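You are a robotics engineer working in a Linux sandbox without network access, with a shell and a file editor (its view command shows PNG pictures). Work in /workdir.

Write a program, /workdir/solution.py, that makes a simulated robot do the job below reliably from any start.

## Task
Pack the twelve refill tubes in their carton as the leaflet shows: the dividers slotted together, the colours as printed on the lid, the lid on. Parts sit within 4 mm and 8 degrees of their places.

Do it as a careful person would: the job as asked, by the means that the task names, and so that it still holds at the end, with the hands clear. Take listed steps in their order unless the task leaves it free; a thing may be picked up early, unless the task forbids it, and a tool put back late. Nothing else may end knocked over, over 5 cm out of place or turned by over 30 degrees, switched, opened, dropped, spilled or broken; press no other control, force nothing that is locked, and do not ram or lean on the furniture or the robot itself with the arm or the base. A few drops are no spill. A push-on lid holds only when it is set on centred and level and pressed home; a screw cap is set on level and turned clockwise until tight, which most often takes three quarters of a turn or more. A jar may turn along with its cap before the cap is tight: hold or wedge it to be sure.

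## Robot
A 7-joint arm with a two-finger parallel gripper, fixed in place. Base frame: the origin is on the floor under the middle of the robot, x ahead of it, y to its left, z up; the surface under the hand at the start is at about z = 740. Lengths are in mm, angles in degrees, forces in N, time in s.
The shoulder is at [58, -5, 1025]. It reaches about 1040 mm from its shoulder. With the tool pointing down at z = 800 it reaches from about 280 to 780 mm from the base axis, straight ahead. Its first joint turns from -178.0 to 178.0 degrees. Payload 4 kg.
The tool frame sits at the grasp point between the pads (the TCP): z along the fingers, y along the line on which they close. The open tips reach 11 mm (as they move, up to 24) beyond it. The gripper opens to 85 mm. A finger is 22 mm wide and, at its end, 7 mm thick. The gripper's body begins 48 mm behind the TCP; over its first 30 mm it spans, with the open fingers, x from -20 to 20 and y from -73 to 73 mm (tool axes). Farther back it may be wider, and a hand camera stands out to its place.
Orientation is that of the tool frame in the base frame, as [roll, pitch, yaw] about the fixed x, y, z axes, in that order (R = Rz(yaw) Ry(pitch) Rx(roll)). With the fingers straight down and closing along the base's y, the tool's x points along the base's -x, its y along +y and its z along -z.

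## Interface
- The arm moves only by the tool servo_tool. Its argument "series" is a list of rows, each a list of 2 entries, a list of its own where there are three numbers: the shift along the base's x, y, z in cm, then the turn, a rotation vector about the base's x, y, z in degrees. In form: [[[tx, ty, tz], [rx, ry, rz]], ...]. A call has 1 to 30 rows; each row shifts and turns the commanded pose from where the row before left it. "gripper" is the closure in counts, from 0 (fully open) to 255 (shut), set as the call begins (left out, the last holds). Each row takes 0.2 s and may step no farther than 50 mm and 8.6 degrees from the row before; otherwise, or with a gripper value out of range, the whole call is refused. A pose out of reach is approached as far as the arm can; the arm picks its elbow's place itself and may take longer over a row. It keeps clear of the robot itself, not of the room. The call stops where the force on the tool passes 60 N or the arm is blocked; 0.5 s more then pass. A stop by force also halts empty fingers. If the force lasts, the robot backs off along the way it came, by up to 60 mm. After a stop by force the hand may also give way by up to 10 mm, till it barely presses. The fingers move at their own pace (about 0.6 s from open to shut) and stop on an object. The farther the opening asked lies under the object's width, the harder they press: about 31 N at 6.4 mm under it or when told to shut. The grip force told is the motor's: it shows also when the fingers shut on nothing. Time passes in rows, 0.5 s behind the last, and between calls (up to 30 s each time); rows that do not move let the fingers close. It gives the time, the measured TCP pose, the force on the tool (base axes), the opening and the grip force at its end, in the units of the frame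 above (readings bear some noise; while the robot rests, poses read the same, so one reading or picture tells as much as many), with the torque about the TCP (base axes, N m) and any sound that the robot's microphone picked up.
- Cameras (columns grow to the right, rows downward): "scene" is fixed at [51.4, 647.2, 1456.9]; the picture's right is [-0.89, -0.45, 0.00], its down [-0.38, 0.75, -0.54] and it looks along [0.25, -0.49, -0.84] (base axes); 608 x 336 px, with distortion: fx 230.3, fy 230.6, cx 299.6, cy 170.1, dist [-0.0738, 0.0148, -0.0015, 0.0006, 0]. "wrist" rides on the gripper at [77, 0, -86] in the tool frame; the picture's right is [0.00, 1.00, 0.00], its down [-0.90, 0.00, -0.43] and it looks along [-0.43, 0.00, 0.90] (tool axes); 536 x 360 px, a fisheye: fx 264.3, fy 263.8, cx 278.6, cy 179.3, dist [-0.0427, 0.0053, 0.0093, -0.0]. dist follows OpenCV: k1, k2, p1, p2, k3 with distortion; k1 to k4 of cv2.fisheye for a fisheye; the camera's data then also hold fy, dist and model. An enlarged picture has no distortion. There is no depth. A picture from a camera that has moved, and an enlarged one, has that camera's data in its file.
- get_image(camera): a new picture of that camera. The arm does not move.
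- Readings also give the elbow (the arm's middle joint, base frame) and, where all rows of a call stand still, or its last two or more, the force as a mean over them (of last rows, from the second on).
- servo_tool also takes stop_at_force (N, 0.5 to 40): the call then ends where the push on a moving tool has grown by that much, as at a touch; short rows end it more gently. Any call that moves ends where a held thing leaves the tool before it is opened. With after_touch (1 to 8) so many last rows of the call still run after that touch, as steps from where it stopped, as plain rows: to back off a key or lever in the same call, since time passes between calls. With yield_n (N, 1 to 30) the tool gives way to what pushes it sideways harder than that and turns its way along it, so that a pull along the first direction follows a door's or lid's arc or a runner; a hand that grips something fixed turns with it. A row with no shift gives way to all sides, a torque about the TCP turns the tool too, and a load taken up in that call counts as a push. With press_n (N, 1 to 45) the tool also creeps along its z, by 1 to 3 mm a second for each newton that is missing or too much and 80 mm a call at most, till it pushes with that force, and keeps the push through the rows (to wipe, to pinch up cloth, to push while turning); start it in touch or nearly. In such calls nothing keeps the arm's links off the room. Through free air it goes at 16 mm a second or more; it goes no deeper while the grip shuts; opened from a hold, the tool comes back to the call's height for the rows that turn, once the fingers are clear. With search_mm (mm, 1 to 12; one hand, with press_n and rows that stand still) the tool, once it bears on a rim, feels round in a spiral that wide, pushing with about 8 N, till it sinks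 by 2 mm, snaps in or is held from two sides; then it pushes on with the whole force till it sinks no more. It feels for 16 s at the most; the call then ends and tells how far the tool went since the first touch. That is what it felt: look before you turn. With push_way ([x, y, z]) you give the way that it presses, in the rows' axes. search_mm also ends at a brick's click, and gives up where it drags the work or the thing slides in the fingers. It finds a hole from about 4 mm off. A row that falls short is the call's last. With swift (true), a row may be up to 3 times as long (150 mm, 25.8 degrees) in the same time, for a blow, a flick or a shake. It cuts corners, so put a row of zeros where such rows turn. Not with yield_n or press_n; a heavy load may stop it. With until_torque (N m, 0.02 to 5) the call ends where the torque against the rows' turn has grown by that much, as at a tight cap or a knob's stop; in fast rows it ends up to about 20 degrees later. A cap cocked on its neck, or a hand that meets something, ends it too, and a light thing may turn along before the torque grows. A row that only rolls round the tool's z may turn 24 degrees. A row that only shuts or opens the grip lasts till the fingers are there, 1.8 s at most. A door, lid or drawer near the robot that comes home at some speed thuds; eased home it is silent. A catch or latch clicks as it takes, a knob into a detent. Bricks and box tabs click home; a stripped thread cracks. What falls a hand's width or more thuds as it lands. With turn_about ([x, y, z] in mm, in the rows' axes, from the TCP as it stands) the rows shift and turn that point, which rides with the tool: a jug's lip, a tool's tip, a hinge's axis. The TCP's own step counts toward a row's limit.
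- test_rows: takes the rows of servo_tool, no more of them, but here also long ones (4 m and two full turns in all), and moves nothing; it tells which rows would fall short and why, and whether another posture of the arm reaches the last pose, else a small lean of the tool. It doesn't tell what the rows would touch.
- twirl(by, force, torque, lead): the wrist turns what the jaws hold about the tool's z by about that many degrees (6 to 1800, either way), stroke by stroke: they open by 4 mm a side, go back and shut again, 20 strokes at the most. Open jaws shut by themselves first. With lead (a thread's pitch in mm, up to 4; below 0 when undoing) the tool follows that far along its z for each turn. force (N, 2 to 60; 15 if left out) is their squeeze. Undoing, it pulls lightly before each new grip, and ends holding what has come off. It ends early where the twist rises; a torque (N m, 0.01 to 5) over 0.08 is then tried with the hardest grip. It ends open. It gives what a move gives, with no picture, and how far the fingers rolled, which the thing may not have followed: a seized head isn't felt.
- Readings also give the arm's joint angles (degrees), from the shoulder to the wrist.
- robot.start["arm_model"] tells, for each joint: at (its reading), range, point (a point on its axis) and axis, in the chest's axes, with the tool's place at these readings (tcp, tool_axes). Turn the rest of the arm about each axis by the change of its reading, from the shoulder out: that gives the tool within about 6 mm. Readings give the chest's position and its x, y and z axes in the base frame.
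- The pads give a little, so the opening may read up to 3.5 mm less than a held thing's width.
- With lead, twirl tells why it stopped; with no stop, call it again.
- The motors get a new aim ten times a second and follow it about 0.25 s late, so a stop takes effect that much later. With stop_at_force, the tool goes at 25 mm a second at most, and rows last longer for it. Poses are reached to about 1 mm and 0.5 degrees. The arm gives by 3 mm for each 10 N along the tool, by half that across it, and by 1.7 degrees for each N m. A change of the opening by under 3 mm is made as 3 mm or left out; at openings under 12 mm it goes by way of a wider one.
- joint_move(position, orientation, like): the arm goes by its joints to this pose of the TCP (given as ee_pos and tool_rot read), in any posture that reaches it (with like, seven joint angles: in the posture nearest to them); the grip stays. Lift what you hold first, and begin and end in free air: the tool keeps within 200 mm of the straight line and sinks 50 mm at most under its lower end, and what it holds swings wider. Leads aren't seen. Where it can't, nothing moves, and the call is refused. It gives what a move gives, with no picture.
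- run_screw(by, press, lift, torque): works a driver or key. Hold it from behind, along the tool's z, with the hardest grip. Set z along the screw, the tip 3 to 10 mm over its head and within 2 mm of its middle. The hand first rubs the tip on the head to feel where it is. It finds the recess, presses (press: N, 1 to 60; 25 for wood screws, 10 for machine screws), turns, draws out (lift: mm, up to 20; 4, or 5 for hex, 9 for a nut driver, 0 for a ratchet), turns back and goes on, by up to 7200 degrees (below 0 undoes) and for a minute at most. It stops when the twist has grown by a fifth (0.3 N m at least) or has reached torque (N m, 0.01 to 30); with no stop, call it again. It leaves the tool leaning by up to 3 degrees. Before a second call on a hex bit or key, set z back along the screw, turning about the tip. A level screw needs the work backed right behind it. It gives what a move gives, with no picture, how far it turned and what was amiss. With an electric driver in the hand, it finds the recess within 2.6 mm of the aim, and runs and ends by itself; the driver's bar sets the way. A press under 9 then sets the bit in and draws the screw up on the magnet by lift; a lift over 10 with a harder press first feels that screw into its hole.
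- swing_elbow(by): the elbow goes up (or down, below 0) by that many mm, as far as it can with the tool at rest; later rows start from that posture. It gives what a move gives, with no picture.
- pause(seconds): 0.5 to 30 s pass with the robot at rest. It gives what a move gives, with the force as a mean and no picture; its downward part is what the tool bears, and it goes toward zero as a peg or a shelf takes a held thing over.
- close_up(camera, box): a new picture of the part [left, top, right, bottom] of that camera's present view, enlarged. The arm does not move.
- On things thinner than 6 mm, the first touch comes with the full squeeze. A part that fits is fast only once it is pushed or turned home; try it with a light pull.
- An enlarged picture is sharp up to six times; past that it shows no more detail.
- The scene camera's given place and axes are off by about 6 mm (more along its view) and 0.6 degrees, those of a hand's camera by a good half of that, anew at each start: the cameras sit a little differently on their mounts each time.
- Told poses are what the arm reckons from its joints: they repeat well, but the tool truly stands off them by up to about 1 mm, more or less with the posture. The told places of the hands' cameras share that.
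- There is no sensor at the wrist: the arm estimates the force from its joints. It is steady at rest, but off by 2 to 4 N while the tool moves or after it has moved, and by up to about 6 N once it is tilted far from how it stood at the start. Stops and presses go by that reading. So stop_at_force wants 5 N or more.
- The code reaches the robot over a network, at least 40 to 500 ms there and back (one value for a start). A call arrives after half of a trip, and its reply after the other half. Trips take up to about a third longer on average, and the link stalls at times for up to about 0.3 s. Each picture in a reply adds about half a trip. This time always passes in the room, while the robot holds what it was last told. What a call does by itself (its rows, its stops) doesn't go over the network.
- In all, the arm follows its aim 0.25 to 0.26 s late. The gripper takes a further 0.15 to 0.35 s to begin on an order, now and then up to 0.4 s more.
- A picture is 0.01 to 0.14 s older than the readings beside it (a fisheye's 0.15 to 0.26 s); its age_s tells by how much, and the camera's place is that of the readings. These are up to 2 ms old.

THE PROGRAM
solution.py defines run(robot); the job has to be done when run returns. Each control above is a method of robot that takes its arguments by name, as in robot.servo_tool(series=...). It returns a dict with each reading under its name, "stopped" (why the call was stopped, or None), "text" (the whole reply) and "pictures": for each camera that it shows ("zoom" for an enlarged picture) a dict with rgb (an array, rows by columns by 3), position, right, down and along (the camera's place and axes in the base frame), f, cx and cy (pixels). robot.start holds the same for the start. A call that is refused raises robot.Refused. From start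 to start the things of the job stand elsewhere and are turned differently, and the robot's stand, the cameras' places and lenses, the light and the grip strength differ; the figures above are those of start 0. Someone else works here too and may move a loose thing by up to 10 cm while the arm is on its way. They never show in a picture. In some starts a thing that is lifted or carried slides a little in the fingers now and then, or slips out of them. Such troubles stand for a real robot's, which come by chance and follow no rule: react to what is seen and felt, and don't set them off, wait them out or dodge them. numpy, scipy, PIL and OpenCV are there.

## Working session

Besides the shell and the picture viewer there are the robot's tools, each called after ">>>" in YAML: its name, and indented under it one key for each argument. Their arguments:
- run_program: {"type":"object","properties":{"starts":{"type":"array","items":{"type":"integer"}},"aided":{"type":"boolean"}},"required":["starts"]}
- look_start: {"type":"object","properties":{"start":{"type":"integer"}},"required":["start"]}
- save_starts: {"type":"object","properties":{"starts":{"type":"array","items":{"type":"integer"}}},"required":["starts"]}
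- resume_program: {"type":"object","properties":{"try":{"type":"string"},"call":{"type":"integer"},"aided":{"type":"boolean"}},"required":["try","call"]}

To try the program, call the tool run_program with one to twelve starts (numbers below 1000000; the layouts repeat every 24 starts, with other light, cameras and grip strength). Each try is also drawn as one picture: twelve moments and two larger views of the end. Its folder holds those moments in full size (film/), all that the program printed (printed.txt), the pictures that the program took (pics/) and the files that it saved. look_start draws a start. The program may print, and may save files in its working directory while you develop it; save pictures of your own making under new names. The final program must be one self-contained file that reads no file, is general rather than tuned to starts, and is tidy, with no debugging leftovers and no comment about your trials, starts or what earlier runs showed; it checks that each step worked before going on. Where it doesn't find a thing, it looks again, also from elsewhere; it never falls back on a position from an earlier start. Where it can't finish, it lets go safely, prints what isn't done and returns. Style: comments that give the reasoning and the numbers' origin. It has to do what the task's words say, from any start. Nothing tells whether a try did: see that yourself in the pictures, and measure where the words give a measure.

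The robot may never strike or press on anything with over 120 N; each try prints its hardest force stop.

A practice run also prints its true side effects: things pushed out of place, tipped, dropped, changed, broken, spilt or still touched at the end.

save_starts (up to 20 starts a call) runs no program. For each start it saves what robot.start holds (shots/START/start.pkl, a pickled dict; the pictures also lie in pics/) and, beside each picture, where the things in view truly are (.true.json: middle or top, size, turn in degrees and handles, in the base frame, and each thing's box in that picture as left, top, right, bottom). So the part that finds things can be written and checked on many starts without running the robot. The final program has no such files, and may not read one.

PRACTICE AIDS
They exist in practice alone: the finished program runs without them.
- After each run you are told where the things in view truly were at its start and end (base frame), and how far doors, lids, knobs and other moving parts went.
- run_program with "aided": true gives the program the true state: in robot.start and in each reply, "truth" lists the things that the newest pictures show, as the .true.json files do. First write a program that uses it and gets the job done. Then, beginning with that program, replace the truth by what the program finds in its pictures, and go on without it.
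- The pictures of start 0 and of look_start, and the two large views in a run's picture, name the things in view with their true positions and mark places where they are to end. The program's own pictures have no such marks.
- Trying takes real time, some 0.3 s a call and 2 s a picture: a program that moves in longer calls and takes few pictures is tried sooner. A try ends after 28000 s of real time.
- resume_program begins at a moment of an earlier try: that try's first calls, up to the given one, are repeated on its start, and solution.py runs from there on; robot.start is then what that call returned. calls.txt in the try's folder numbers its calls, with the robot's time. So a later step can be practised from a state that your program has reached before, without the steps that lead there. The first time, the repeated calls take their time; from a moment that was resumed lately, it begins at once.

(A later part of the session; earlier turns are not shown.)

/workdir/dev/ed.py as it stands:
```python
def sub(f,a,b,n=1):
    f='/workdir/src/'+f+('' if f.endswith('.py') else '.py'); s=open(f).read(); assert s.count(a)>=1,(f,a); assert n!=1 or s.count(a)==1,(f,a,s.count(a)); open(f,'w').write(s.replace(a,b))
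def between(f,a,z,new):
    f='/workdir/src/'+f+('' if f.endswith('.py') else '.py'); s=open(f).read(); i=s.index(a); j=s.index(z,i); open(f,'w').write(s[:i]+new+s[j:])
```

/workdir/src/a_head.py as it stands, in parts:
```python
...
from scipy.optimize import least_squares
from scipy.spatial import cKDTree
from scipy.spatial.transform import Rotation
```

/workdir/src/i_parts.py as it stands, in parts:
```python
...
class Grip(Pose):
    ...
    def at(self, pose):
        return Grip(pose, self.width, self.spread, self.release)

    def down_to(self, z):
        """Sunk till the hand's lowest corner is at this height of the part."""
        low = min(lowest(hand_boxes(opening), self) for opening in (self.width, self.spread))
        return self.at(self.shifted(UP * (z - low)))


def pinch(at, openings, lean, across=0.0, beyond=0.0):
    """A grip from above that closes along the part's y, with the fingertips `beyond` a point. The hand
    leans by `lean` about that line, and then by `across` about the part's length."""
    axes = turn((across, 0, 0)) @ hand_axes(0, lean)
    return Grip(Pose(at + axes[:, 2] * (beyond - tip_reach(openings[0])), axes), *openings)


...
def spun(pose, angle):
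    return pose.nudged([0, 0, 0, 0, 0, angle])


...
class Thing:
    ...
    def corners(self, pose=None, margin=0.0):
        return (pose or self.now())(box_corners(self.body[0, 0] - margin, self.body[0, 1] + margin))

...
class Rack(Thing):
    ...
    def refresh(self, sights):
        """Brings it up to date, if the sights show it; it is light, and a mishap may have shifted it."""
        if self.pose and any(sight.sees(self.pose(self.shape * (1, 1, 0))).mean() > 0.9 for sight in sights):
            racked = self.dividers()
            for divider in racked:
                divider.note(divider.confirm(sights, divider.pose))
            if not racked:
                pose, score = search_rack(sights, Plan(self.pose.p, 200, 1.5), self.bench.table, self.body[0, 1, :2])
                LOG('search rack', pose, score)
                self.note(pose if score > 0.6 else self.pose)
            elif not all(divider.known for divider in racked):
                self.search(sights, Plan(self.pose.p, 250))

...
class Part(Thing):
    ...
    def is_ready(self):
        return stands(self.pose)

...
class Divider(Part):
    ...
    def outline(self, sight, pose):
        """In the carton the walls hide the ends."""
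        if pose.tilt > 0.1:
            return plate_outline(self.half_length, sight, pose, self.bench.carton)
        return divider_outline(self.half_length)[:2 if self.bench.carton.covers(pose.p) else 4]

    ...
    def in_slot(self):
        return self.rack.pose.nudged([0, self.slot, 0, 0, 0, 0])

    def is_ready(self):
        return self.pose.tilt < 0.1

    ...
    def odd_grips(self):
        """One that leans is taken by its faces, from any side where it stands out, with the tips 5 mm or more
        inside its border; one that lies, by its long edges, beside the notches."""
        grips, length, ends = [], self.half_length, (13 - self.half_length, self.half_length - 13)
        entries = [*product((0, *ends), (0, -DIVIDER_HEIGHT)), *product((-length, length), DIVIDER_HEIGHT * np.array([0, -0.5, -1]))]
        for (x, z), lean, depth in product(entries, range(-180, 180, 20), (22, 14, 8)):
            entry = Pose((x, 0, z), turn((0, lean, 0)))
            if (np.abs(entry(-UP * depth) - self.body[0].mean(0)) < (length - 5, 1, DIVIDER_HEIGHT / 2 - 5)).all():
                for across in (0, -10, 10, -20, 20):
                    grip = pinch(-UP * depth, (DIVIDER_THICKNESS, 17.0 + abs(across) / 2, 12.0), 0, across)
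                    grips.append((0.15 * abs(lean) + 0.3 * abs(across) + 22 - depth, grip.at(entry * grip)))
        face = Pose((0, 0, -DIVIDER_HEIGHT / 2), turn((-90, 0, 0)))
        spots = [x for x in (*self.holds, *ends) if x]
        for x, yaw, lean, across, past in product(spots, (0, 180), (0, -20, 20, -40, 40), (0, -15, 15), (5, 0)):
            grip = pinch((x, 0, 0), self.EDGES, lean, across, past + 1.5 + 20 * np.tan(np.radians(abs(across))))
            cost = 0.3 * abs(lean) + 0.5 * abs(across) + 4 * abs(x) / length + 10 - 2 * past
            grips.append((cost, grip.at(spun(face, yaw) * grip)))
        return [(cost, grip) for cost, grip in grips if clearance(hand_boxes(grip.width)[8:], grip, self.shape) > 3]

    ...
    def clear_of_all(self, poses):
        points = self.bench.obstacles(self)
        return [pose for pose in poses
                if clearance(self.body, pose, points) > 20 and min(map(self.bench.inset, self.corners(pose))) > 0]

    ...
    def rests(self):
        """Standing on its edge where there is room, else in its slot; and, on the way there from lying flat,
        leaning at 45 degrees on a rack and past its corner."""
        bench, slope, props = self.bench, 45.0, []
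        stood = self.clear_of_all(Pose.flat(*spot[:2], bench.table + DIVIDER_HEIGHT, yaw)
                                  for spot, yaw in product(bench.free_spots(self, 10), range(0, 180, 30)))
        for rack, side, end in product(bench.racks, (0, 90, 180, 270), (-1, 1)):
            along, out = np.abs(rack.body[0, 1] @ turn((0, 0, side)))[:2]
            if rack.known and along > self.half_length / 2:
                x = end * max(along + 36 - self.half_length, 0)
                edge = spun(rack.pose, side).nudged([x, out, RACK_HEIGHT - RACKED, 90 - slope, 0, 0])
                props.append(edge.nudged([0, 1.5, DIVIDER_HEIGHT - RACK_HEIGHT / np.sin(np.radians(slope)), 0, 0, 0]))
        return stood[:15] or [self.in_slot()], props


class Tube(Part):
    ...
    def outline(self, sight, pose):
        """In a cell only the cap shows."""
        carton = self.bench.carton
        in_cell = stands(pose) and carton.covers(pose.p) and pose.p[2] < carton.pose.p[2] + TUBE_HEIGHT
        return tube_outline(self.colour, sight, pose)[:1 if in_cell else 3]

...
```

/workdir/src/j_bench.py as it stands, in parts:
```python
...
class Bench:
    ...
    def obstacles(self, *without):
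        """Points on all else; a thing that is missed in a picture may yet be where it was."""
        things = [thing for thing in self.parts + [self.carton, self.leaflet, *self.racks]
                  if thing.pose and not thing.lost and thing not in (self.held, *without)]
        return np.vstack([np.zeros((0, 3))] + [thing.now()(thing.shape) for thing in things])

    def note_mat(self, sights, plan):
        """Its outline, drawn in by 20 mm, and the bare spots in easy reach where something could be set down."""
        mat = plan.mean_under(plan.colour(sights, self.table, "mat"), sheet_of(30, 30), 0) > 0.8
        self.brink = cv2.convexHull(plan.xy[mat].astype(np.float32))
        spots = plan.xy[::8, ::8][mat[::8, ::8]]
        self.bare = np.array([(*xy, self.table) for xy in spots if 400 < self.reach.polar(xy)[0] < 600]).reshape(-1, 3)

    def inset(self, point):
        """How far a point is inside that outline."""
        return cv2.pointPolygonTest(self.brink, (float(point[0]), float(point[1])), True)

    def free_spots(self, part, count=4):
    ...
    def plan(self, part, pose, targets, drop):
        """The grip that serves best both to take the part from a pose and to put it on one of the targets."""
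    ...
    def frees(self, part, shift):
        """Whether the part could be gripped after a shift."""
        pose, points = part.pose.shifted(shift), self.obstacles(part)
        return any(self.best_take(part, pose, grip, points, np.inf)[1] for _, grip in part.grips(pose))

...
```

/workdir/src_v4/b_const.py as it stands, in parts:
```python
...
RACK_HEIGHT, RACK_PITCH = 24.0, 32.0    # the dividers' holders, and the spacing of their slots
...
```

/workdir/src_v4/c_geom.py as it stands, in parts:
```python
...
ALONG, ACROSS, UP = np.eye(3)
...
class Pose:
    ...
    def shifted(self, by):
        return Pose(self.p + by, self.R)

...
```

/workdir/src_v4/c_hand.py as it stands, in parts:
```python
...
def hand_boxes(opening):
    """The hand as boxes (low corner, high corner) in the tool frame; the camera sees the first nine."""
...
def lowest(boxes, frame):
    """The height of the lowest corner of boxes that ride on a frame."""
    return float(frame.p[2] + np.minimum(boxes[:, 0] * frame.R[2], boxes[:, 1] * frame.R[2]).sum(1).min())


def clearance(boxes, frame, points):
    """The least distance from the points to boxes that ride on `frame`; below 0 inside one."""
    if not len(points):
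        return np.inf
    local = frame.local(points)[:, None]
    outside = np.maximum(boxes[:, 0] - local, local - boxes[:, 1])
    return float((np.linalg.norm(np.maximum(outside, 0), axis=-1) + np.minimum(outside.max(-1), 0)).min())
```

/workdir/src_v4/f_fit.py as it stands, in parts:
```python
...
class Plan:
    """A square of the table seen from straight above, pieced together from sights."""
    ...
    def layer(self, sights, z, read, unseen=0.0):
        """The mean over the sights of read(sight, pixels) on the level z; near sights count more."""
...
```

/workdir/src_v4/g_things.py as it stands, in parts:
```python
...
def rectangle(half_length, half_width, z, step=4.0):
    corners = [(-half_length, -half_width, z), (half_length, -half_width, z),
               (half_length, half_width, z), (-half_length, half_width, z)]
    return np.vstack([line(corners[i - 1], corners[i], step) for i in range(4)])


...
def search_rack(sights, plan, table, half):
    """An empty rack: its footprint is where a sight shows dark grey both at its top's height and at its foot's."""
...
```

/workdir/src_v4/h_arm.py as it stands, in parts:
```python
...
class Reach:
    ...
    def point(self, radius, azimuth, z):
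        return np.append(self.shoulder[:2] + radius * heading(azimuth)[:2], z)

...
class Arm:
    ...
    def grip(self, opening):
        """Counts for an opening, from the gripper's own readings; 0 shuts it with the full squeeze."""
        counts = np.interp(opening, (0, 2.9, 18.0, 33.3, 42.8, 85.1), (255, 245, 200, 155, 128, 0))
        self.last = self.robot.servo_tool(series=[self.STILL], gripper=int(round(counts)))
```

```bash
cd /workdir; cat src/k_job.py
```

```text
# ---------------------------------------------------------------- the job

class Trouble(Exception):
    """A step went wrong in a way that looking and trying again may mend."""


class Impasse(Exception):
    """Nothing is left to try."""


class Packer:
    # Overviews as (radius from the shoulder, azimuth from the carton): a near and a far ring, then the fringe.
    OVERVIEWS = ((430, 0), (430, 40), (540, 35), (540, 0), (540, -35), (430, -40))
    FRINGE = ((470, -20), (470, 20), (470, -65), (470, 60), (620, -35), (620, 30), (380, -75), (380, 70))

    def __init__(self, robot):
        self.robot, self.arm = robot, Arm(robot)
        self.reach = self.arm.reach
        self.bench = Bench(self.reach)
        self.mount, self.mat = np.zeros(6), None

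    # ---- moving

    def holds(self, grip):
        """The pads give, and a tube that hangs by its cap's edge reads thinner still."""
        return max(grip.width - 7, 1.2) < self.arm.opening < grip.width + 5

    def load(self):
        """Where the held part is taken to be."""
        return self.arm.tool * self.bench.grip.inverse()

    def check_hold(self):
        """The fingers close up on a part that slips out, and the move ends there."""
        bench, part = self.bench, self.bench.held
        if part and not self.holds(bench.grip):
            part.pose, part.lost = self.load(), True
            bench.held = bench.grip = None
            raise Trouble(f"the {part.name} slipped out of the fingers")

    def travel(self, goal, exactly=True):
        """Up, across and down to the goal; for a look, wherever the arm gets to will do."""
        bench, arm = self.bench, self.arm
        for attempt in range(3):
            if attempt == 2 or arm.flipped:
                self.untangle()
            start, end = (bench.lifted(tool, arm.opening) for tool in (arm.tool, goal))
            poses = bench.way_across(arm, start, end)
            if start.p[2] > arm.tool.p[2] + 1:
                poses = arm.way(arm.tool, start, 20.0, arc=False) + poses
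            if end.p[2] > goal.p[2] + 1:
                poses += arm.way(end, goal, arc=False)
            arrived = arm.follow(poses)
            self.check_hold()
            if not arrived and np.linalg.norm(arm.last["contact_force"]) > 20 or "force" in str(arm.last["stopped"]):
                bench.headroom = TUBE_HEIGHT    # nothing that can fall on the carton stands higher
            arm.raise_elbow()
            if arrived or attempt and not exactly:
                return
        raise Trouble("the arm did not get through: " + str(arm.last["stopped"] or "out of reach"))

    def untangle(self):
        """Brings the joints back to the posture that Reach reckons with. A joint move strays by up to 200 mm
        and sinks by up to 50, so it begins near the robot and 60 mm over the leaflet's top."""
        arm, (radius, azimuth) = self.arm, self.reach.polar(self.arm.tool.p)
        LOG('UNTANGLE')
        self.rise()
        arm.straight(Pose(self.reach.point(min(radius, 540), azimuth, self.bench.table + 325), arm.tool.R))
        if arm.tool.p[2] > self.bench.table + 300:
            outlook = self.bench.outlook(540, np.clip(azimuth, -70, 70))
            arm.follow(arm.way(arm.tool, outlook))
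            arm.unwind(outlook)
        self.check_hold()

    def feel(self, *goals, force=8):
        """Lines up over the first goal and feels its way through them at 20 mm/s; gives how far short it ended.
        8 N is clear of the 4 N by which the force reading strays."""
        arm = self.arm
        arm.straight(Pose((*goals[0].p[:2], arm.tool.p[2]), goals[0].R))
        self.check_hold()
        legs = zip((arm.tool,) + goals, goals)
        arm.follow([pose for start, end in legs for pose in arm.way(start, end, 4.0, arc=False)], stop_at_force=force)
        self.check_hold()
        return float(np.linalg.norm(arm.tool.p - goals[-1].p))

    def rise(self, back=UP):
        """Backs off 20 mm, then goes up to where it passes over everything."""
        arm = self.arm
        clear = arm.tool.shifted(20 * back)
        arm.follow(arm.way(arm.tool, clear, 10.0, arc=False)
                   + arm.way(clear, self.bench.lifted(clear, arm.opening), 15.0, arc=False))
        self.check_hold()

    def let_go(self, pose):
        """Opens just enough, and leaves the part to be looked at in the pose it was meant to have."""
        bench, part, grip = self.bench, self.bench.held, self.bench.grip
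        self.arm.grip(grip.release)
        bench.held = bench.grip = None
        part.pose, part.known = pose, False
        self.rise(part.approach(pose, grip))

    # ---- looking

    def look(self):
        picture = self.robot.get_image(camera="wrist")["pictures"]["wrist"]
        sight = Sight(picture, self.arm.tool, self.arm.opening, self.mat).remount(self.mount)
        self.mat = sight.mat
        return sight

    def past_load(self, sight):
        part = self.bench.held
        return sight.without([self.load()(1.05 * box_corners(*part.body[0]))]) if part else sight

    def overview(self, radius, azimuth):
        self.travel(self.bench.outlook(radius, azimuth), exactly=False)
        return self.past_load(self.look())

    def look_round(self, point, wider=0.0):
        """Three close sights of a point, from its left, its front and its right."""
        radius, azimuth = self.reach.polar(point)
        sights = []
        for side, lean, back in ((-1, 0, 30), (0, 20, 50 + 2 * wider), (1, 0, 30)):
            spot = self.reach.point(np.clip(radius - back, 370, 640 - back), azimuth, self.bench.table + 185)
            axes = hand_axes(azimuth + 80 * side, lean, azimuth)
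            self.travel(Pose(spot + side * wider * heading(azimuth + 90), axes), exactly=False)
            sights.append(self.look())
        return sights

    def watch_tubes(self, sights, point):
        """Brings the loose tubes round a point up to date, for they may have been moved into the way."""
        plan = Plan(point, 130)
        for colour in COLOURS:
            for tube in self.bench.loose(colour)[:1]:
                tube.search(sights, plan)

    def sweep(self, thing):
        """Sights in which to look for a thing, and the point they are about: from over its last place, from
        close by if it fell, and then from ever farther overviews."""
        azimuth = self.reach.polar(self.bench.carton.pose.p)[1]
        spots, sights = [(radius, azimuth + by) for radius, by in self.FRINGE + self.OVERVIEWS], []
        if thing.pose:
            radius, toward = self.reach.polar(thing.pose.p)
            spots.sort(key=lambda spot: np.linalg.norm(self.reach.point(spot[0] + 90, spot[1], 0) - thing.pose.p))
            spots[:0] = [(min(radius - 60, 620), toward + by) for by in (-7, 7)]
        if thing.lost:
            yield self.look_round(thing.pose.p, 45), thing.pose.p
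        for radius, toward in spots:
            sights.append(self.overview(radius, toward))
            if len(sights) > 1 or not thing.lost:
                yield sights[-4:], self.reach.point(radius + 130, toward, 0)

    def find(self, thing):
        """A part that is not found as it should stand is taken to have fallen, and the round is made once more."""
        thing.lost = thing.lost or isinstance(thing, Part) and thing.pose is not None and not thing.is_ready()
        for _ in range(2):
            for sights, middle in self.sweep(thing):
                thing.search(sights, Plan(middle, 450, 2.5))
                if thing.lost:
                    thing.search_fallen(sights[-3:], self.look_round)
                if thing.known:
                    return
            thing.lost = isinstance(thing, Part) and thing.pose is not None
        raise Impasse(f"the {thing.name} was not found")

    def work_azimuth(self):
        """Which way the red and blue things on the mat lie in the scene camera's picture."""
        scene = Sight(self.robot.start["pictures"]["scene"])
        on_mat = cv2.blur(scene.fields["mat"], (25, 25)) > 0.3
        rows, columns = np.nonzero(on_mat & (np.maximum(scene.fields["red"], scene.fields["blue"]) > 0.7))
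        polar = map(self.reach.polar, scene.on_level(np.column_stack([columns, rows]), TABLE + TUBE_HEIGHT / 2))
        near = [azimuth for radius, azimuth in polar if 300 < radius < 950 and abs(azimuth) < 110]
        return float(np.percentile(near, 75) if len(near) > 20 else self.reach.polar(self.arm.tool.p)[1])

    def survey(self):
        """Finds the carton, calibrates the camera on it, and finds everything round it."""
        bench, carton = self.bench, self.bench.carton
        sights = []
        for azimuth in self.work_azimuth() + np.array([0, 35, -35, 70, -70, 105, -105]):
            sights.append(self.overview(470, azimuth))
            carton.search(sights, Plan(self.reach.point(600, azimuth, 0), 450, 2.5))
            if carton.known:
                break
        else:
            raise Impasse("the carton was not found")
        azimuth = self.reach.polar(carton.pose.p)[1]
        sights += [self.overview(radius, azimuth + by) for radius, by in self.OVERVIEWS]
        middle = self.reach.point(600, azimuth, 0)
        bench.leaflet.search(sights, Plan(middle, 500, 4.0))
        sights += self.look_round(carton.pose.p)
        self.mount, carton.pose = calibrate(sights, carton.pose)
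        bench.table = carton.pose.p[2]
        sights = [sight.remount(self.mount) for sight in sights]
        LOG('mount', self.mount, carton.pose, fit(sights, carton_outline, carton.pose)[1:])
        plan = Plan(middle, 600, 2.5)
        bench.note_mat(sights, plan)
        for thing in [bench.lid, *bench.racks] + bench.tubes[::4]:
            thing.search(sights, plan)
        LOG('unknown', [part.name for part in bench.parts if not part.known])
        if not bench.lid.known:
            self.find(bench.lid)

    # ---- taking and putting

    def choose(self, parts, place):
        """A part and a grip for it, and whether it can go straight to the place or has to be set down on the way.
        Parts that have gone astray come first. One that cannot be taken is moved to where that may go better:
        at once if it is in the carton, else when there is no other."""
        bench = self.bench
        known = sorted((part for part in parts if part.known), key=lambda part: part.rank(place))
        inside = [part for part in known if bench.carton.covers(part.corners().mean(0))]
        for group, stuck in (([part for part in known if part.astray()], inside), (known, known)):
            for part in group:
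                grip = part.is_ready() and bench.plan(part, part.pose, [bench.carton.pose * place], part.drop)
                if grip:
                    return part, grip, True
            for part in group:
                for targets, drop in bench.rests(part) if bench.frees(part, np.zeros(3)) else ():
                    grip = bench.plan(part, part.pose, targets, drop)
                    if grip:
                        return part, grip, False
            for part in stuck:
                if self.dislodge(part):
                    part.known, part.lost = False, part is not bench.lid
                    raise Trouble(f"the {part.name} could not be taken where it lay")
        raise Impasse(f"there is no way to take the {parts[0].name}")

    def dislodge(self, part):
        """Moves a part that cannot be taken; False if that cannot be done either. A drag may take along the
        light rack that a divider lies on, so there a push is tried first."""
        bench = self.bench
        if isinstance(part, Tube) and part.is_ready() or isinstance(part, Divider) and part.racked:
            return False

        def drag():
            return any(self.slide(part, shift) for shift in bench.ways_out(part))

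        def push():
            return isinstance(part, Divider) and self.shove(part)
        return push() or drag() if bench.on_rack(part) or abs(part.pose.R[2, 1]) < 0.6 else drag() or push()

    def shove(self, part):
        """Pushes a divider along its length with the shut fingertips; False if the hand has no way there."""
        path = self.bench.best_shove(part)
        if path:
            self.arm.grip(0)
            self.travel(self.bench.raised(path[0], 0))
            self.feel(*path)
            self.rise(unit(4 * UP + unit(path[0].p - path[1].p)))
        return bool(path)

    def slide(self, part, shift):
        """Drags a part along with the shut fingertips resting on it; False if the hand has no way there."""
        bench, arm = self.bench, self.arm
        touch, stroke = bench.best_touch(part, shift)
        LOG('SLIDE', part.name, shift, stroke, touch, touch and lean_and_yaw(touch.R))
        if not touch:
            return False
        arm.grip(0)
        self.travel(bench.raised(touch, 0))
        if self.feel(touch.shifted(UP)) < 6:
            start = arm.tool.p
            arm.follow([arm.tool] * 4, press_n=7, push_way=[0, 0, -1])
            # The press and the friction each put the arm up to 2 mm off, which the next stroke makes up for.
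            for _ in range(4):
                rest = (start + stroke - arm.tool.p) * (1, 1, 0)
                if np.linalg.norm(rest) < 0.7 or np.linalg.norm(arm.last["contact_force"]) > 20:
                    break
                arm.straight(arm.tool.shifted(rest), step=4.0, press_n=7, push_way=[0, 0, -1])
            part.pose = part.pose.shifted((arm.tool.p - start) * (1, 1, 0))
        self.rise()
        return True

    def take(self, part, grip):
        """Looks at the part from above and again between the fingers, and closes them."""
        bench, arm = self.bench, self.arm
        if abs(arm.opening - grip.spread) > 2:
            arm.grip(grip.spread)
        self.travel(bench.way_in(part, part.pose, grip)[0])
        sights, expected = [self.look()], part.pose
        self.watch_tubes(sights, expected.p)
        if part.is_ready():
            part.note(part.confirm(sights, part.pose))
        if not part.known or apart(part.pose, expected) > 10:
            part.lost = not (part.known or part is bench.lid or isinstance(part, Divider) and part.racked)
            raise Trouble(f"the {part.name} was not where it had been seen")
        _, near, tool = bench.way_in(part, part.pose, grip)
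        if bench.room(tool, grip.spread, bench.around(part)) < -0.5:
            raise Trouble(f"something stood too near the {part.name}")
        # The height of a part that lies is less sure, so the fingers go on by 2.5 mm or till they touch.
        extra = 0.0 if part.is_ready() else 2.5
        short = self.feel(near, tool.shifted(extra * unit(tool.p - near.p))) - extra
        if 3 < short < part.depth_to_spare(grip):
            arm.straight(arm.tool.shifted(UP * 4))
            short = 0.0
        if short > 3 or part.is_ready() and part.has_left(self.look()):
            fault = f"the {part.name} was not between the fingers"
        else:
            arm.grip(0)
            if self.holds(grip):
                bench.held, bench.grip, part.known = part, part.settled(grip.at(part.pose.inverse() * arm.tool)), False
                for other in bench.parts:
                    if other.known and not other.is_ready() and clearance(part.body, part.pose, other.pose(other.shape)) < 10:
                        other.known = False     # it may have leaned on this one
                self.rise(part.approach(part.pose, grip))
                return
            fault = f"the fingers closed to {arm.opening:.0f} mm on the {part.name}"
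            arm.grip(grip.spread)
        bench.misses.append(tool)
        part.known = False
        self.rise(part.approach(part.pose, grip))
        raise Trouble(fault)

    def aim(self, part, place):
        """Brings the held part near its place, and looks at both. Gives the pose that it is to have, and how
        far short of that the fingers have to let go."""
        bench, carton = self.bench, self.bench.carton
        for _ in range(4):
            if not carton.known:
                self.find(carton)
            _, target, height = bench.best_put(part, bench.grip, [carton.pose * place], part.drop)
            if not target:
                raise Trouble(f"there is no way to put the {part.name} in as it is held")
            sights, expected, grip = [], carton.pose, bench.grip
            for _ in range(3):
                self.travel(bench.viewpoint(sights) if sights else bench.raised(target * grip, grip.width, part, grip))
                sight = self.look()
                LOG('HELD', self.robot.n, part.name, self.load())
                seen = part.in_hand(sight, self.load())
                if seen:
                    LOG('in hand', self.load().local(seen.p), turn_of(self.load().R.T @ seen.R))
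                    bench.grip = grip.at(seen.inverse() * self.arm.tool)
                sights.append(self.past_load(sight))
                carton.note(carton.confirm(sights, expected))
                if carton.known:
                    break
            if carton.known and apart(carton.pose, expected) < 8 and apart(bench.grip, grip) < 8:
                return carton.pose * expected.inverse() * target, height
        raise Trouble("the carton was not where it had been seen")

    def put(self, part, place):
        """Lowers the part into its place, lets go if it got there, and looks where it is."""
        bench, arm, carton = self.bench, self.arm, self.bench.carton
        target, height = self.aim(part, place)
        grip, goal = bench.grip, target * bench.grip
        # Aiming 1.5 mm low makes sure that a part which can reach the floor does.
        self.feel(goal.shifted(UP * (height or -1.5)))
        left = arm.tool.p[2] - goal.p[2]
        LOG('left', part.name, height, left)
        arrived = left < part.leeway
        if arrived and part is bench.lid:
            # Pressed home with 25 N, under which the arm gives 7.5 mm; if it goes all the way, nothing is under it.
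            arrived = not arm.straight(goal.shifted(-UP * 14), step=2.0, stop_at_force=25)
            self.check_hold()
        elif arrived:
            arrived = not carton.has_left(self.past_load(self.look()))
        if not arrived:
            carton.known = False
            self.rise()
            raise Trouble(f"the {part.name} missed its place, {left:.0f} mm short of home")
        self.let_go(target)
        if isinstance(part, Divider) and left > 3:
            self.tamp(target, grip)
        part.note(part.confirm([self.look()], target, FREE if part is bench.lid else None))
        part.lost = not part.known
        LOG('placed', part.known and (carton.pose * place).local(part.pose.p))

    def tamp(self, pose, grip):
        """Follows a divider that was let go early down with one of the shut fingertips."""
        self.arm.grip(0)
        left = self.feel(pose * Grip(grip.shifted((0, 3.5, 0)), 0, 0, 0).down_to(-2), force=15)
        LOG('tamped', left)
        self.rise()

    def set_down(self):
        """Puts the held part on the best of its resting places, else where it was taken."""
        bench, part, grip = self.bench, self.bench.held, self.bench.grip
        options = (bench.best_put(part, grip, targets, drop) for targets, drop in bench.rests(part))
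        _, target, height = next((option for option in options if option[1]), (0, part.pose, 0.0))
        LOG('SET DOWN', part.name, target, height)
        self.travel(bench.raised(target * grip, grip.width, part, grip))
        sights = [self.past_load(self.look())]
        self.watch_tubes(sights, target.p)
        rack = next((rack for rack in bench.racks if rack.pose and clearance(rack.body, rack.pose, target(part.shape)) < 4), None)
        if rack:
            seat = rack.pose.inverse() * target
            rack.refresh(sights)
            if apart(rack.pose * seat, target) > 25:
                raise Trouble("the rack was not where it had been seen")
            target = rack.pose * seat
        if part is not bench.lid and clearance(part.body, target, bench.obstacles(rack)) < 0:
            raise Trouble(f"the spot for the {part.name} was taken")
        left = self.feel((target * grip).shifted(UP * (height or -1.5)))
        LOG('left', left)
        self.let_go(target)
        part.note(part.confirm([self.look()], target) if part.is_ready() else None)
        part.lost = not part.known

    def install(self, parts, place):
        """Brings one of these parts to the place; after a mishap it takes stock and goes on from there."""
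        bench = self.bench
        if bench.packed_at(place):
            return
        parts = [part for part in parts if not part.packed]
        for _ in range(20):
            try:
                if bench.held:
                    self.set_down()
                if not bench.carton.known or any(part.lost for part in parts if part is not bench.lid):
                    self.find(bench.carton)
                for part in parts:
                    if not part.known and (part.pose or not any(other.known for other in parts)):
                        self.find(part)
                    if part.sits(place):
                        part.packed, part.place = True, place
                        bench.headroom, bench.misses = 0.0, []
                        return
                part, grip, direct = self.choose(parts, place)
                LOG('TAKE', part.name, part.pose, direct)
                self.take(part, grip)
                if direct:
                    self.put(part, place)
            except Trouble as trouble:
                print("Again:", trouble)
        raise Impasse(f"a {parts[0].name} would not go in")

    def inspect(self):
        """Looks at all tubes before the lid hides them, and gives those that stand off the middle of their cells.
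        2.5 mm leaves 1.5 of the task's 4 to the camera's error."""
        bench, carton = self.bench, self.bench.carton
        sights = self.look_round(carton.pose.p)
        carton.note(carton.confirm(sights, carton.pose))
        if not carton.known:
            self.find(carton)
            sights = self.look_round(carton.pose.p)
        for tube in bench.tubes:
            tube.note(tube.confirm(sights, tube.now()))
            tube.packed = tube.sits(tube.place)
        LOG('inspect', [np.round(tube.off(tube.place)[:2], 1).tolist() if tube.known else None for tube in bench.tubes])
        return [tube for tube in bench.tubes if tube.packed and np.linalg.norm(tube.off(tube.place)) > 2.5]

    def pack(self):
        """In the leaflet's order: short dividers, long divider, back row, front row, lid."""
        bench = self.bench
        self.survey()
        for parts in (bench.dividers[:-1], bench.dividers[-1:]):
            for place in parts[0].places:
                self.install(parts, place)
        away = bench.carton.pose.R[:, 1] @ (bench.carton.pose.p - self.reach.shoulder)
        cells = sorted(zip(Tube.places, bench.lid.colours), key=lambda cell: -away * cell[0].p[1])
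        for rounds_left in (3, 2, 1, 0):
            for place, colour in cells:
                self.install(bench.loose(colour), place)
            askew = self.inspect()
            if not rounds_left or not askew and not bench.loose():
                break
            for tube in askew:
                self.slide(tube, (tube.now().p - tube.pose.p) * (1, 1, 0))
        if bench.loose():
            raise Impasse("the tubes would not stay in their cells")
        for tube in askew:
            print(f"Not done: a {tube.name} stays {np.linalg.norm(tube.off(tube.place)):.1f} mm off the middle of its cell")
        self.install([bench.lid], Lid.places[0])

    def withdraw(self):
        """Sets down what is still held and takes the hand well clear."""
        if self.bench.held:
            self.set_down()
        self.rise()
        self.arm.straight(self.arm.tool.shifted(UP * 40))


def run(robot):
    packer = Packer(robot)
    for step in (packer.pack, packer.withdraw):
        try:
            step()
        except (Trouble, Impasse, robot.Refused) as reason:
            print("Stopped:", reason)
    left = [part.name for part in packer.bench.parts if not part.packed]
    print("Not packed: " + ", ".join(left) if left else "Packed.")
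```

```bash
cd /workdir; cat src/b_const.py src/c_hand.py; sed -n 55,128p src/h_arm.py; grep -n "def search_rack" -A22 src/g_things.py; cat dev/drop1.py; cat dev/x_flat.py | head -70
```

```text
# ---------------------------------------------------------------- the parts, measured

TABLE = 740.0                           # as the task gives it; the survey measures it
COLOURS = ("red", "blue", "yellow")
PITCH = 44.0                            # between grooves, between cells, between the lid's dots
CARTON = np.array([133.0, 53.0, 70.0])  # half length, half width, height
RIM = np.array([131.5, 51.5])           # the middle of the wall's cut edge
FLOOR = 3.0                             # the carton's floor over the table
ROW = 22.25                             # a row of cells from the carton's middle
SHORT, LONG = 50.0, 129.5               # half lengths of the dividers
DIVIDER_HEIGHT, DIVIDER_THICKNESS = 40.0, 3.0
NOTCH = 20.0                            # how deep the dividers are slotted
RACK_HEIGHT, RACK_PITCH = 24.0, 32.0    # the dividers' holders, and the spacing of their slots
RACKED = 50.0                           # a racked divider's top over the table
TUBE_RADIUS, TUBE_HEIGHT = 16.0, 60.0   # the cap is the widest part
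BODY_RADIUS, LABEL = 14.8, 7.2          # under the cap; the coloured label begins this high
LID = np.array([136.5, 57.0, 27.0])     # half length, half width, height
DOT_ROW, DOT_RADIUS = 30.8, 13.75       # the printed dots
BAR = np.array([41.0, 9.0, 27.0])       # the handle: half length, half width, top over the lid's
CAMERA = np.array([76.9, 0.0, -86.3])   # the wrist camera's told place in the tool frame
MAT = np.array([95.0, 122.0, 108.0])    # the table's green mat in neutral light
LEAFLET = np.array([210.0, 297.0, 27.0])  # an A3 sheet: half width, slant height, lean back in degrees


# ---------------------------------------------------------------- the hand's shape

def tip_reach(opening):
    """How far the fingertips stand beyond the TCP: they swing on 57 mm links, 11 mm when open."""
    return np.sqrt(57.15 ** 2 - (opening / 2 - 4.9) ** 2) - 32.6


def hand_boxes(opening):
    """The hand as boxes (low corner, high corner) in the tool frame; the camera sees the first nine."""
    tip, y = tip_reach(opening), opening / 2
    finger = [((-11, y, tip - 6.5), (11, y + 7, tip)),
              ((-11, y, tip - 42), (11, y + 13.3, tip - 6.5)),
              ((-19, y, tip - 62), (19, y + 33, tip - 42)),
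              ((-19, 0.8 * y, -80), (19, max(y + 33, 63), tip - 62))]
    mirrored = [((x0, -y1, z0), (x1, -y0, z1)) for (x0, y0, z0), (x1, y1, z1) in finger]
    rest = [((-20, -40, -85), (20, 40, -48)),       # palm
            ((-52, -45, -150), (45, 45, -80)),      # motor
            ((45, -18, -130), (102, 18, -76)),      # camera
            ((40, -47, -180), (84, 47, -126)),      # the arm's own camera housing
            ((-50, -50, -350), (50, 50, -150))]     # wrist
    return np.array(finger + mirrored + rest, float)


def box_corners(low, high):
    return np.array([(x, y, z) for x in (low[0], high[0]) for y in (low[1], high[1]) for z in (low[2], high[2])])


def lowest(boxes, frame):
    """The height of the lowest corner of boxes that ride on a frame."""
    return float(frame.p[2] + np.minimum(boxes[:, 0] * frame.R[2], boxes[:, 1] * frame.R[2]).sum(1).min())


def clearance(boxes, frame, points):
    """The least distance from the points to boxes that ride on `frame`; below 0 inside one."""
    if not len(points):
        return np.inf
    local = frame.local(points)[:, None]
    outside = np.maximum(boxes[:, 0] - local, local - boxes[:, 1])
    return float((np.linalg.norm(np.maximum(outside, 0), axis=-1) + np.minimum(outside.max(-1), 0)).min())
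        self.reach = Reach(robot.start)
        self.last = robot.start

    @property
    def tool(self):
        axes = Rotation.from_euler("xyz", self.last["tool_rot"], degrees=True).as_matrix()
        return Pose(self.last["ee_pos"], axes)

    @property
    def opening(self):
        return self.last["gripper_width"]

    @property
    def flipped(self):
        """Whether the wrist has passed through the straight position, which leaves joint 7 half a turn off."""
        return self.last["joint angles"][5] < 0

    def way(self, start, goal, step=40.0, arc=True):
        """Poses from start to goal: round the shoulder, and turning the way that keeps joint 7 off its stop."""
        (lean0, yaw0), (lean1, yaw1) = lean_and_yaw(start.R), lean_and_yaw(goal.R)
        (r0, a0), (r1, a1) = self.reach.polar(start.p), self.reach.polar(goal.p)
        spin = wrap(yaw1 - yaw0)
        if arc:
            now = self.last["joint angles"][6]
            roll = self.reach.posture(goal)[4] - now - wrap(self.reach.posture(start)[4] - now)
            spin += 360 * round((roll + a1 - a0 - spin) / 360)
        length = max(np.linalg.norm(goal.p - start.p), arc * np.radians(abs(a1 - a0)) * max(r0, r1))
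        count = max(length / step, (abs(spin) + np.linalg.norm(lean1 - lean0)) / 7.5)
        # A long move starts and ends with a row of half the length, so that nothing is jerked.
        shares = np.ones(max(1, int(np.ceil(count - 1e-6))))
        if len(shares) > 2 and step > 10:
            shares = np.concatenate([[0.5], shares[1:], [0.5]])
        poses = []
        for s in np.cumsum(shares) / shares.sum():
            p = start.p + s * (goal.p - start.p)
            if arc:
                p = self.reach.point(r0 + s * (r1 - r0), a0 + s * (a1 - a0), p[2])
            poses.append(Pose(p, turn((0, 0, yaw0 + s * spin)) @ turn(lean0 + s * (lean1 - lean0)) @ FINGERS_DOWN))
        return poses

    def follow(self, poses, rest=1, **options):
        """Runs through the poses; False if the robot stopped or fell short on the way."""
        rows, before = [], self.tool
        for pose in poses:
            rows.append([((pose.p - before.p) / 10).tolist(), turn_of(pose.R @ before.R.T).tolist()])
            before = pose
        rows += [self.STILL] * rest
        for first in range(0, len(rows), 30):
            self.last = self.robot.servo_tool(series=rows[first:first + 30], **options)
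            if self.last["stopped"] or np.linalg.norm(self.tool.p - poses[min(first + 29, len(poses) - 1)].p) > 6:
                return False
        return True

    def straight(self, goal, step=30.0, **options):
        return self.follow(self.way(self.tool, goal, step, arc=False), **options)

    def raise_elbow(self):
        """The servo shares each turn of the hand with the elbow, which so creeps sideways and down."""
        if self.last["elbow"][2] < self.reach.elbow_height(self.tool) - 30:
            self.last = self.robot.swing_elbow(by=300)

    def unwind(self, tool):
        """Goes by the joints to a pose, with the elbow up and the wrist bent the usual way."""
        like = [self.reach.polar(tool.p)[1], 10.0, 0.0, *self.reach.posture(tool)[1:]]
        angles = Rotation.from_matrix(tool.R).as_euler("xyz", degrees=True)
        try:
            self.last = self.robot.joint_move(position=tool.p.tolist(), orientation=angles.tolist(), like=list(map(float, like)))
        except self.robot.Refused as reason:
            print("The joints stay as they are:", reason)

    def grip(self, opening):
        """Counts for an opening, from the gripper's own readings; 0 shuts it with the full squeeze."""
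        counts = np.interp(opening, (0, 2.9, 18.0, 33.3, 42.8, 85.1), (255, 245, 200, 155, 128, 0))
        self.last = self.robot.servo_tool(series=[self.STILL], gripper=int(round(counts)))
102:def search_rack(sights, plan, table, half):
103-    """An empty rack: its footprint is where a sight shows dark grey both at its top's height and at its foot's."""
104-    def read(sight, pixels):
105-        return np.minimum(sample(sight.fields["grey"], pixels), sample(sight.fields["grey"], plan.pixels(sight, table)))
106-    grey = plan.layer(sights, table + RACK_HEIGHT, read, 0.5)
107-    inside, around = rectangle(*half - 2.5, 0), rectangle(*half + 4, 0)
108-    return plan.best(lambda yaw: plan.mean_under(grey, inside, yaw) - plan.mean_under(grey, around, yaw),
109-                     np.arange(0, 180, 1.5), table + RACKED)
110-
111-
112-def ring(radius, count):
113-    angles = np.linspace(0, 2 * np.pi, count, endpoint=False)
114-    return radius * np.column_stack([np.cos(angles), np.sin(angles), np.zeros(count)])
115-
116-
117-def lid_dots():
118-    return np.array([((i - 2.5) * PITCH, side * DOT_ROW, 0) for side in (1, -1) for i in range(6)])
119-
120-
121-def lid_outline(sight, pose):
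122-    """The printed dots, against the white squares they sit on, but for what the handle hides or is seen too flat."""
123-    eye, out, edges = pose.local(sight.pose.p), ring(1, 12), []
124-    for dot in lid_dots():

# ======== development only: opens the fingers once on the way, to practise the recovery
_DROP = dict(kind=Divider, which=(0, 0, 1, 1, 2, 3, 4, 5), rows=(4, 22), seed=SEED)
_st = {}
_ga = Rec.__getattr__
def _dropper(s, name):
    call = _ga(s, name)
    if name != 'servo_tool': return call
    def servo(**kw):
        b = _P[0].bench; part = b.held; rows = kw['series']
        if not _st:
            rng = np.random.default_rng(int(abs(sum(s.start['ee_pos'])) * 10) + int(s.start['pictures']['wrist']['rgb'].sum() % 1000) + _DROP['seed'])
            _st.update(k=int(rng.choice(_DROP['which'])), m=int(rng.integers(*_DROP['rows'])) if rng.random() < 0.75 else int(rng.integers(5, 10)), part=None)
        if (part is not None and isinstance(part, _DROP['kind']) and _st['part'] is None and set(kw) == {'series'} and len(rows) > 2
                and sum(p.packed for p in b.parts if isinstance(p, _DROP['kind'])) >= _st['k']):
            m = _st['m']
            if m >= len(rows): _st['m'] = m - len(rows)
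            else:
                _st['part'] = part
                if m: call(series=rows[:m])
                LOG('DROP', part.name)
                call(series=rows[m:m + 2], gripper=int(np.interp(b.grip.width + 5, (0, 2.9, 18.0, 33.3, 42.8, 85.1), (255, 245, 200, 155, 128, 0))))
                r = dict(call(series=[Arm.STILL], gripper=255)); r['stopped'] = 'dropped'
                return r
        return call(**kw)
    return servo
Rec.__getattr__ = _dropper
_install = Packer.install
def _inst(k, parts, place):
    if _st.get('part') and _st['part'].packed and not any(d.lost or d.pose and not d.packed and not d.racked for d in k.bench.dividers):
        raise Impasse('RECOVERED %s' % [int(d.packed) for d in k.bench.dividers])
    if parts and not isinstance(parts[0], (Divider, _DROP['kind'])) and _DROP['kind'] is Divider:
        raise Impasse('dividers done')
    _install(k, parts, place)
Packer.install = _inst
_pr = print
def _run2(robot, _r=run):
    import builtins
    out = []
    old = builtins.print
    builtins.print = lambda *a: out.append(' '.join(map(str, a)))
    try: _r(robot)
    finally:
        builtins.print = old
        print(len(out), 'lines;', [l for l in out if l.startswith('Stopped')])
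run = _run2
def hook(k):
    arm, b = k.arm, k.bench
    home = np.array([560., 10, 0]); Y = 10.
    def plate():
        T = k.robot.get_image(camera='wrist')['truth']
        return min((t for t in T if t['name'] == 'short divider'), key=lambda t: np.linalg.norm(np.array(t['centre'])[:2] - home[:2]))
    rng = np.random.default_rng(0); res = {}
    for rep in range(4):
      for lean, pre in VARS:
        t = plate(); c = np.array(t['centre'], float); yaw = wrap(t['yaw'] - Y, 180) + Y
        if t['tilt'] < 80 or np.linalg.norm(c[:2] - home[:2]) > 130: print('gone', t['centre']); print(res); return
        p = c + 21 * heading(yaw) + rng.normal(0, 0.7) * heading(yaw + 90); yaw += rng.normal(0, 1); R = hand_axes(yaw, lean, yaw)
        tool = Grip(Pose(p - R[:, 2] * tip_reach(40), R), 40, 40, 40).down_to(739.5 - pre)
        arm.straight(tool.shifted(UP * 30))
        arm.straight(tool, step=4.0)
        z0 = arm.tool.p[2] - tool.p[2]
        arm.grip(0); w1, f1, z2 = arm.opening, arm.last['contact_force'][2], arm.tool.p[2] - tool.p[2]
        here = tool.shifted(UP * 90)
        arm.straight(here); w0 = arm.opening
        if w0 > 39: arm.straight(Pose(here.p, turn(40 * heading(yaw)) @ R)); arm.straight(here)
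        w2 = arm.opening
        LOG('EXP', lean, pre, z0, z2, f1, w1, w0, w2); res.setdefault((lean, pre), []).append(int(w2 > 39))
        if w2 > 39: arm.straight(Pose.flat(*home[:2], 0, Y) * Pose.flat(*c[:2], 0, yaw).inverse() * tool.shifted(UP * (pre + 1)))
        arm.grip(49); arm.straight(arm.tool.shifted(UP * 40)); arm.straight(Pose((*p[:2], 858), hand_axes(Y)))
    print(res)
VARS = ((45, 0), (0, -0.7), (25, 0), (58, 0), (45, 2), (0, 4))
def HOOK(k):
    hook(k); raise Impasse('experiment over')
```

```bash
cd /workdir; cp -r src src_v5; cat dev/t62.py dev/t50.py; cd dev; python3 - <<'EOF'
from ed import *
sub('i_parts', '''        inside its border; one that lies, by its long edges, beside the notches."""''', '''        inside its border; one that lies, by its long edges, beside the notches. Where the tips cannot pass its
        lower face, flat ones would climb over the 3 mm edge; so the hand leans, and takes it with their corners."""''')
between('i_parts', '''        spots = [x for x in (*self.holds, *ends) if x]''', '''        return [(cost, grip) for cost, grip in grips if clearance''', '''        for x, yaw in product([x for x in (*self.holds, *ends) if x], (0, 180)):
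            edgewise = [(0.3 * abs(lean) + 0.5 * abs(across),
                         pinch((x, 0, 0), self.EDGES, lean, across, 6.5 + 20 * np.tan(np.radians(abs(across)))))
                        for lean, across in product((0, -20, 20, -40, 40), (0, -15, 15))]
            edgewise += [(15 + 0.8 * abs(abs(lean) - 45), pinch((x, 0, 0), self.EDGES, lean).down_to(-2.0))
                         for lean in (-45, 45, -35, 35, -25, 25)]
            grips += [(cost + 4 * abs(x) / length, grip.at(spun(face, yaw) * grip)) for cost, grip in edgewise]
''')
sub('k_job', '''        # The height of a part that lies is less sure, so the fingers go on by 2.5 mm or till they touch.
        extra = 0.0 if part.is_ready() else 2.5
''', '''        # The height of a part that lies on another is less sure, so the fingers go on by 2.5 mm or till they touch.
        extra = 0.0 if part.is_ready() else np.clip(lowest(hand_boxes(grip.width), tool) - bench.table, 0, 2.5)
''')
sub('a_head', 'from scipy.spatial import cKDTree', 'from scipy.spatial import ConvexHull, cKDTree')
sub('j_bench', 'self.brink = cv2.convexHull(plan.xy[mat].astype(np.float32))', 'self.brink = ConvexHull(plan.xy[mat]).equations')
sub('j_bench', '''    def inset(self, point):
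        """How far a point is inside that outline."""
        return cv2.pointPolygonTest(self.brink, (float(point[0]), float(point[1])), True)
''', '''    def inset(self, points):
        """How far each point is inside that outline."""
        return -(points[..., :2] @ self.brink[:, :2].T + self.brink[:, 2]).max(-1)
''')
sub('i_parts', 'min(map(self.bench.inset, self.corners(pose))) > 0]', 'self.bench.inset(self.corners(pose)).min() > 0]')
sub('g_things', '''def search_rack(sights, plan, table, half):
    """An empty rack: its footprint is where a sight shows dark grey both at its top's height and at its foot's."""''', '''def search_rack(sights, plan, table, half, on_table):
    """An empty rack: its footprint is where a sight shows dark grey both at its top's height and at its foot's.
    Beside the table the robot's stand looks the same."""''')
sub('g_things', "grey = plan.layer(sights, table + RACK_HEIGHT, read, 0.5)\n    inside, around = rectangle(*half - 2.5, 0)", "grey = plan.layer(sights, table + RACK_HEIGHT, read, 0.5) * on_table\n    inside, around = rectangle(*half - 2.5, 0)")
sub('i_parts', '''                pose, score = search_rack(sights, Plan(self.pose.p, 200, 1.5), self.bench.table, self.body[0, 1, :2])
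''', '''                plan = Plan(self.pose.p, 200, 1.5)
                pose, score = search_rack(sights, plan, self.bench.table, self.body[0, 1, :2], self.bench.inset(plan.xy) > -35)
''')
sub('i_parts', '''        return stood[:15] or [self.in_slot()], props''', '''        return stood[:15] or [self.in_slot()], [pose for pose in props if bench.inset(self.corners(pose)).min() > -15]''')
sub('j_bench', '''        """Whether the part could be gripped after a shift."""
        pose, points = part.pose.shifted(shift), self.obstacles(part)
        return any(''', '''        """Whether the part could be gripped and lifted after a shift. A flat divider may have slid under one that
        overhangs its rack, and would lift that out."""
        pose, points = part.pose.shifted(shift), self.obstacles(part)
        over = [other.pose(other.shape) for other in self.dividers if other.racked and other.pose and other is not part]
        if over and np.ptp(part.corners()[:, 2]) < 8 and clearance(part.body, pose.shifted(UP * 12), np.vstack(over)) < 3:
            return False
        return any(''')
sub('k_job', 'clearance(part.body, target, bench.obstacles(rack)) < 0:', 'clearance(part.body, target, bench.obstacles(rack)) < -1.2:')
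EOF
grep -n "def layer" -B2 -A28 ../src/f_fit.py | head -70
```

```text
from t60 import *
import env
def opts(run,n,fix=None):
    k,C=packer(run,n); b=k.bench; L=env.LOG; env.LOG=quiet
    for part in [p for p in b.parts if p.known and not p.packed and not p.is_ready()]:
        t=time.time(); print(run,n,part.name,part.pose,'normal z %.2f'%part.pose.R[2,1],'on rack',b.on_rack(part),len(list(part.grips(part.pose))))
        f=b.frees(part,np.zeros(3)); print('  frees',f,'%.1fs'%(time.time()-t))
        if f:
            for i,(T,d) in enumerate(b.rests(part)):
                g=b.plan(part,part.pose,T,d); print('  rest',i,len(T),g and (g.width,g(UP*tip_reach(g.width)).round(),g.R[:,2].round(2),'hand',(part.pose*g).R[:,2].round(2)),'%.1fs'%(time.time()-t))
                if g: break
        else:
            p=b.best_shove(part); print('  shove',p and (p[0].p.round(),p[1].p.round(),p[0].R[:,2].round(2)),'%.1fs'%(time.time()-t))
            for s in b.ways_out(part):
                tool,st=b.best_touch(part,s)
                if tool: print('  drag',s.round(),tool.p.round(),tool.R[:,2].round(2),b.frees(part,s),'%.1fs'%(time.time()-t)); break
            else: print('  no drag %.1fs'%(time.time()-t))
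    env.LOG=L
if __name__=='__main__':
    t22.LOG=quiet
    for a in sys.argv[1:]:
        r,n=a.split(':'); opts(r,int(n))
from t22 import *
import show, t22
def case(run,n,far,near,name,lost=True):
    k,C=packer(run,n); D=show.S_(run); b=k.bench
    def mk(m):
        P,last,T=dict.__getitem__(D,m); s=Sight(P,tool_of(last),last['gripper_width']).remount(k.mount); s.truth=T; return s
    part=[p for p in b.parts if p.lost and name in p.name][0]
    S=[mk(m) for m in far]; N=[mk(m) for m in near]
    t=time.time()
    part.search(S,Plan(part.pose.p,450,2.5))
    if part.lost: part.search_fallen(S,lambda p,w:(print('look at',p),N or S)[1])
    T=[x for s in S+N for x in (s.truth or []) if name in x['name']]
    c=part.pose(part.body[0].mean(0))
    print('==>',run,n,part.known,'c',c,'yaw %.1f tilt %.1f'%(part.pose.yaw,part.pose.tilt),'%.1fs'%(time.time()-t))
    if T:
        x=min(T,key=lambda x:np.linalg.norm(x['centre']-c)); print('    true',x['centre'],x['yaw'],x['tilt'],x['foot_top_z'])
    return k,part
if __name__=='__main__':
    import env
    case('037_start27',79,[81,83],[],'short div')
    case('037_start31',70,[72,74],[76,78,80],'short div')
    case('037_start47',100,[102,104],[106,108,110],'short div')
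14-        return sight.project(np.dstack([self.xy, np.full(self.xy.shape[:2], z)]))
15-
16:    def layer(self, sights, z, read, unseen=0.0):
17-        """The mean over the sights of read(sight, pixels) on the level z; near sights count more."""
18-        total, weight = np.full(self.xy.shape[:2], 1e-3 * unseen), 1e-3
19-        for sight in sights:
20-            pixels = self.pixels(sight, z)
21-            share = sample(sight.clear, pixels) / (1 + ((self.xy - sight.pose.p[:2]) ** 2).sum(-1) / 250 ** 2) ** 2
22-            total, weight = total + share * read(sight, pixels), weight + share
23-        return (total / weight).astype(np.float32)
24-
25-    def colour(self, sights, z, name, unseen=0.0):
26-        return self.layer(sights, z, lambda sight, pixels: sample(sight.fields[name], pixels), unseen)
27-
28-    def cut_edges(self, sights, z):
29-        """Card's cut edges face the light: brown lines under 10 mm wide, brighter than both sides."""
30-        def read(sight, pixels):
31-            line = cv2.morphologyEx(sample(sight.fields["light"], pixels), cv2.MORPH_TOPHAT, np.ones((5, 5)))
32-            return ramp(line, 4, 30) * sample(sight.fields["card"], pixels)
33-        return cv2.GaussianBlur(cv2.dilate(self.layer(sights, z, read), np.ones((3, 3))), (0, 0), 1.0)
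34-
35-    def covers(self, point, margin=25):
36-        return bool((self.xy[0, 0] + margin < point[:2]).all() and (point[:2] < self.xy[-1, -1] - margin).all())
37-
38-    def within(self, pose, half_length, half_width):
39-        local = (self.xy - pose.p[:2]) @ pose.R[:2, :2]
40-        return (np.abs(local) < (half_length, half_width)).all(-1)
41-
42-    def mean_under(self, layer, points, yaw):
43-        """For every place, the layer's mean under the points when they are put there, turned by yaw."""
44-        cells = np.round(points[:, :2] @ turn((0, 0, yaw))[:2, :2].T / self.step).astype(int)
```

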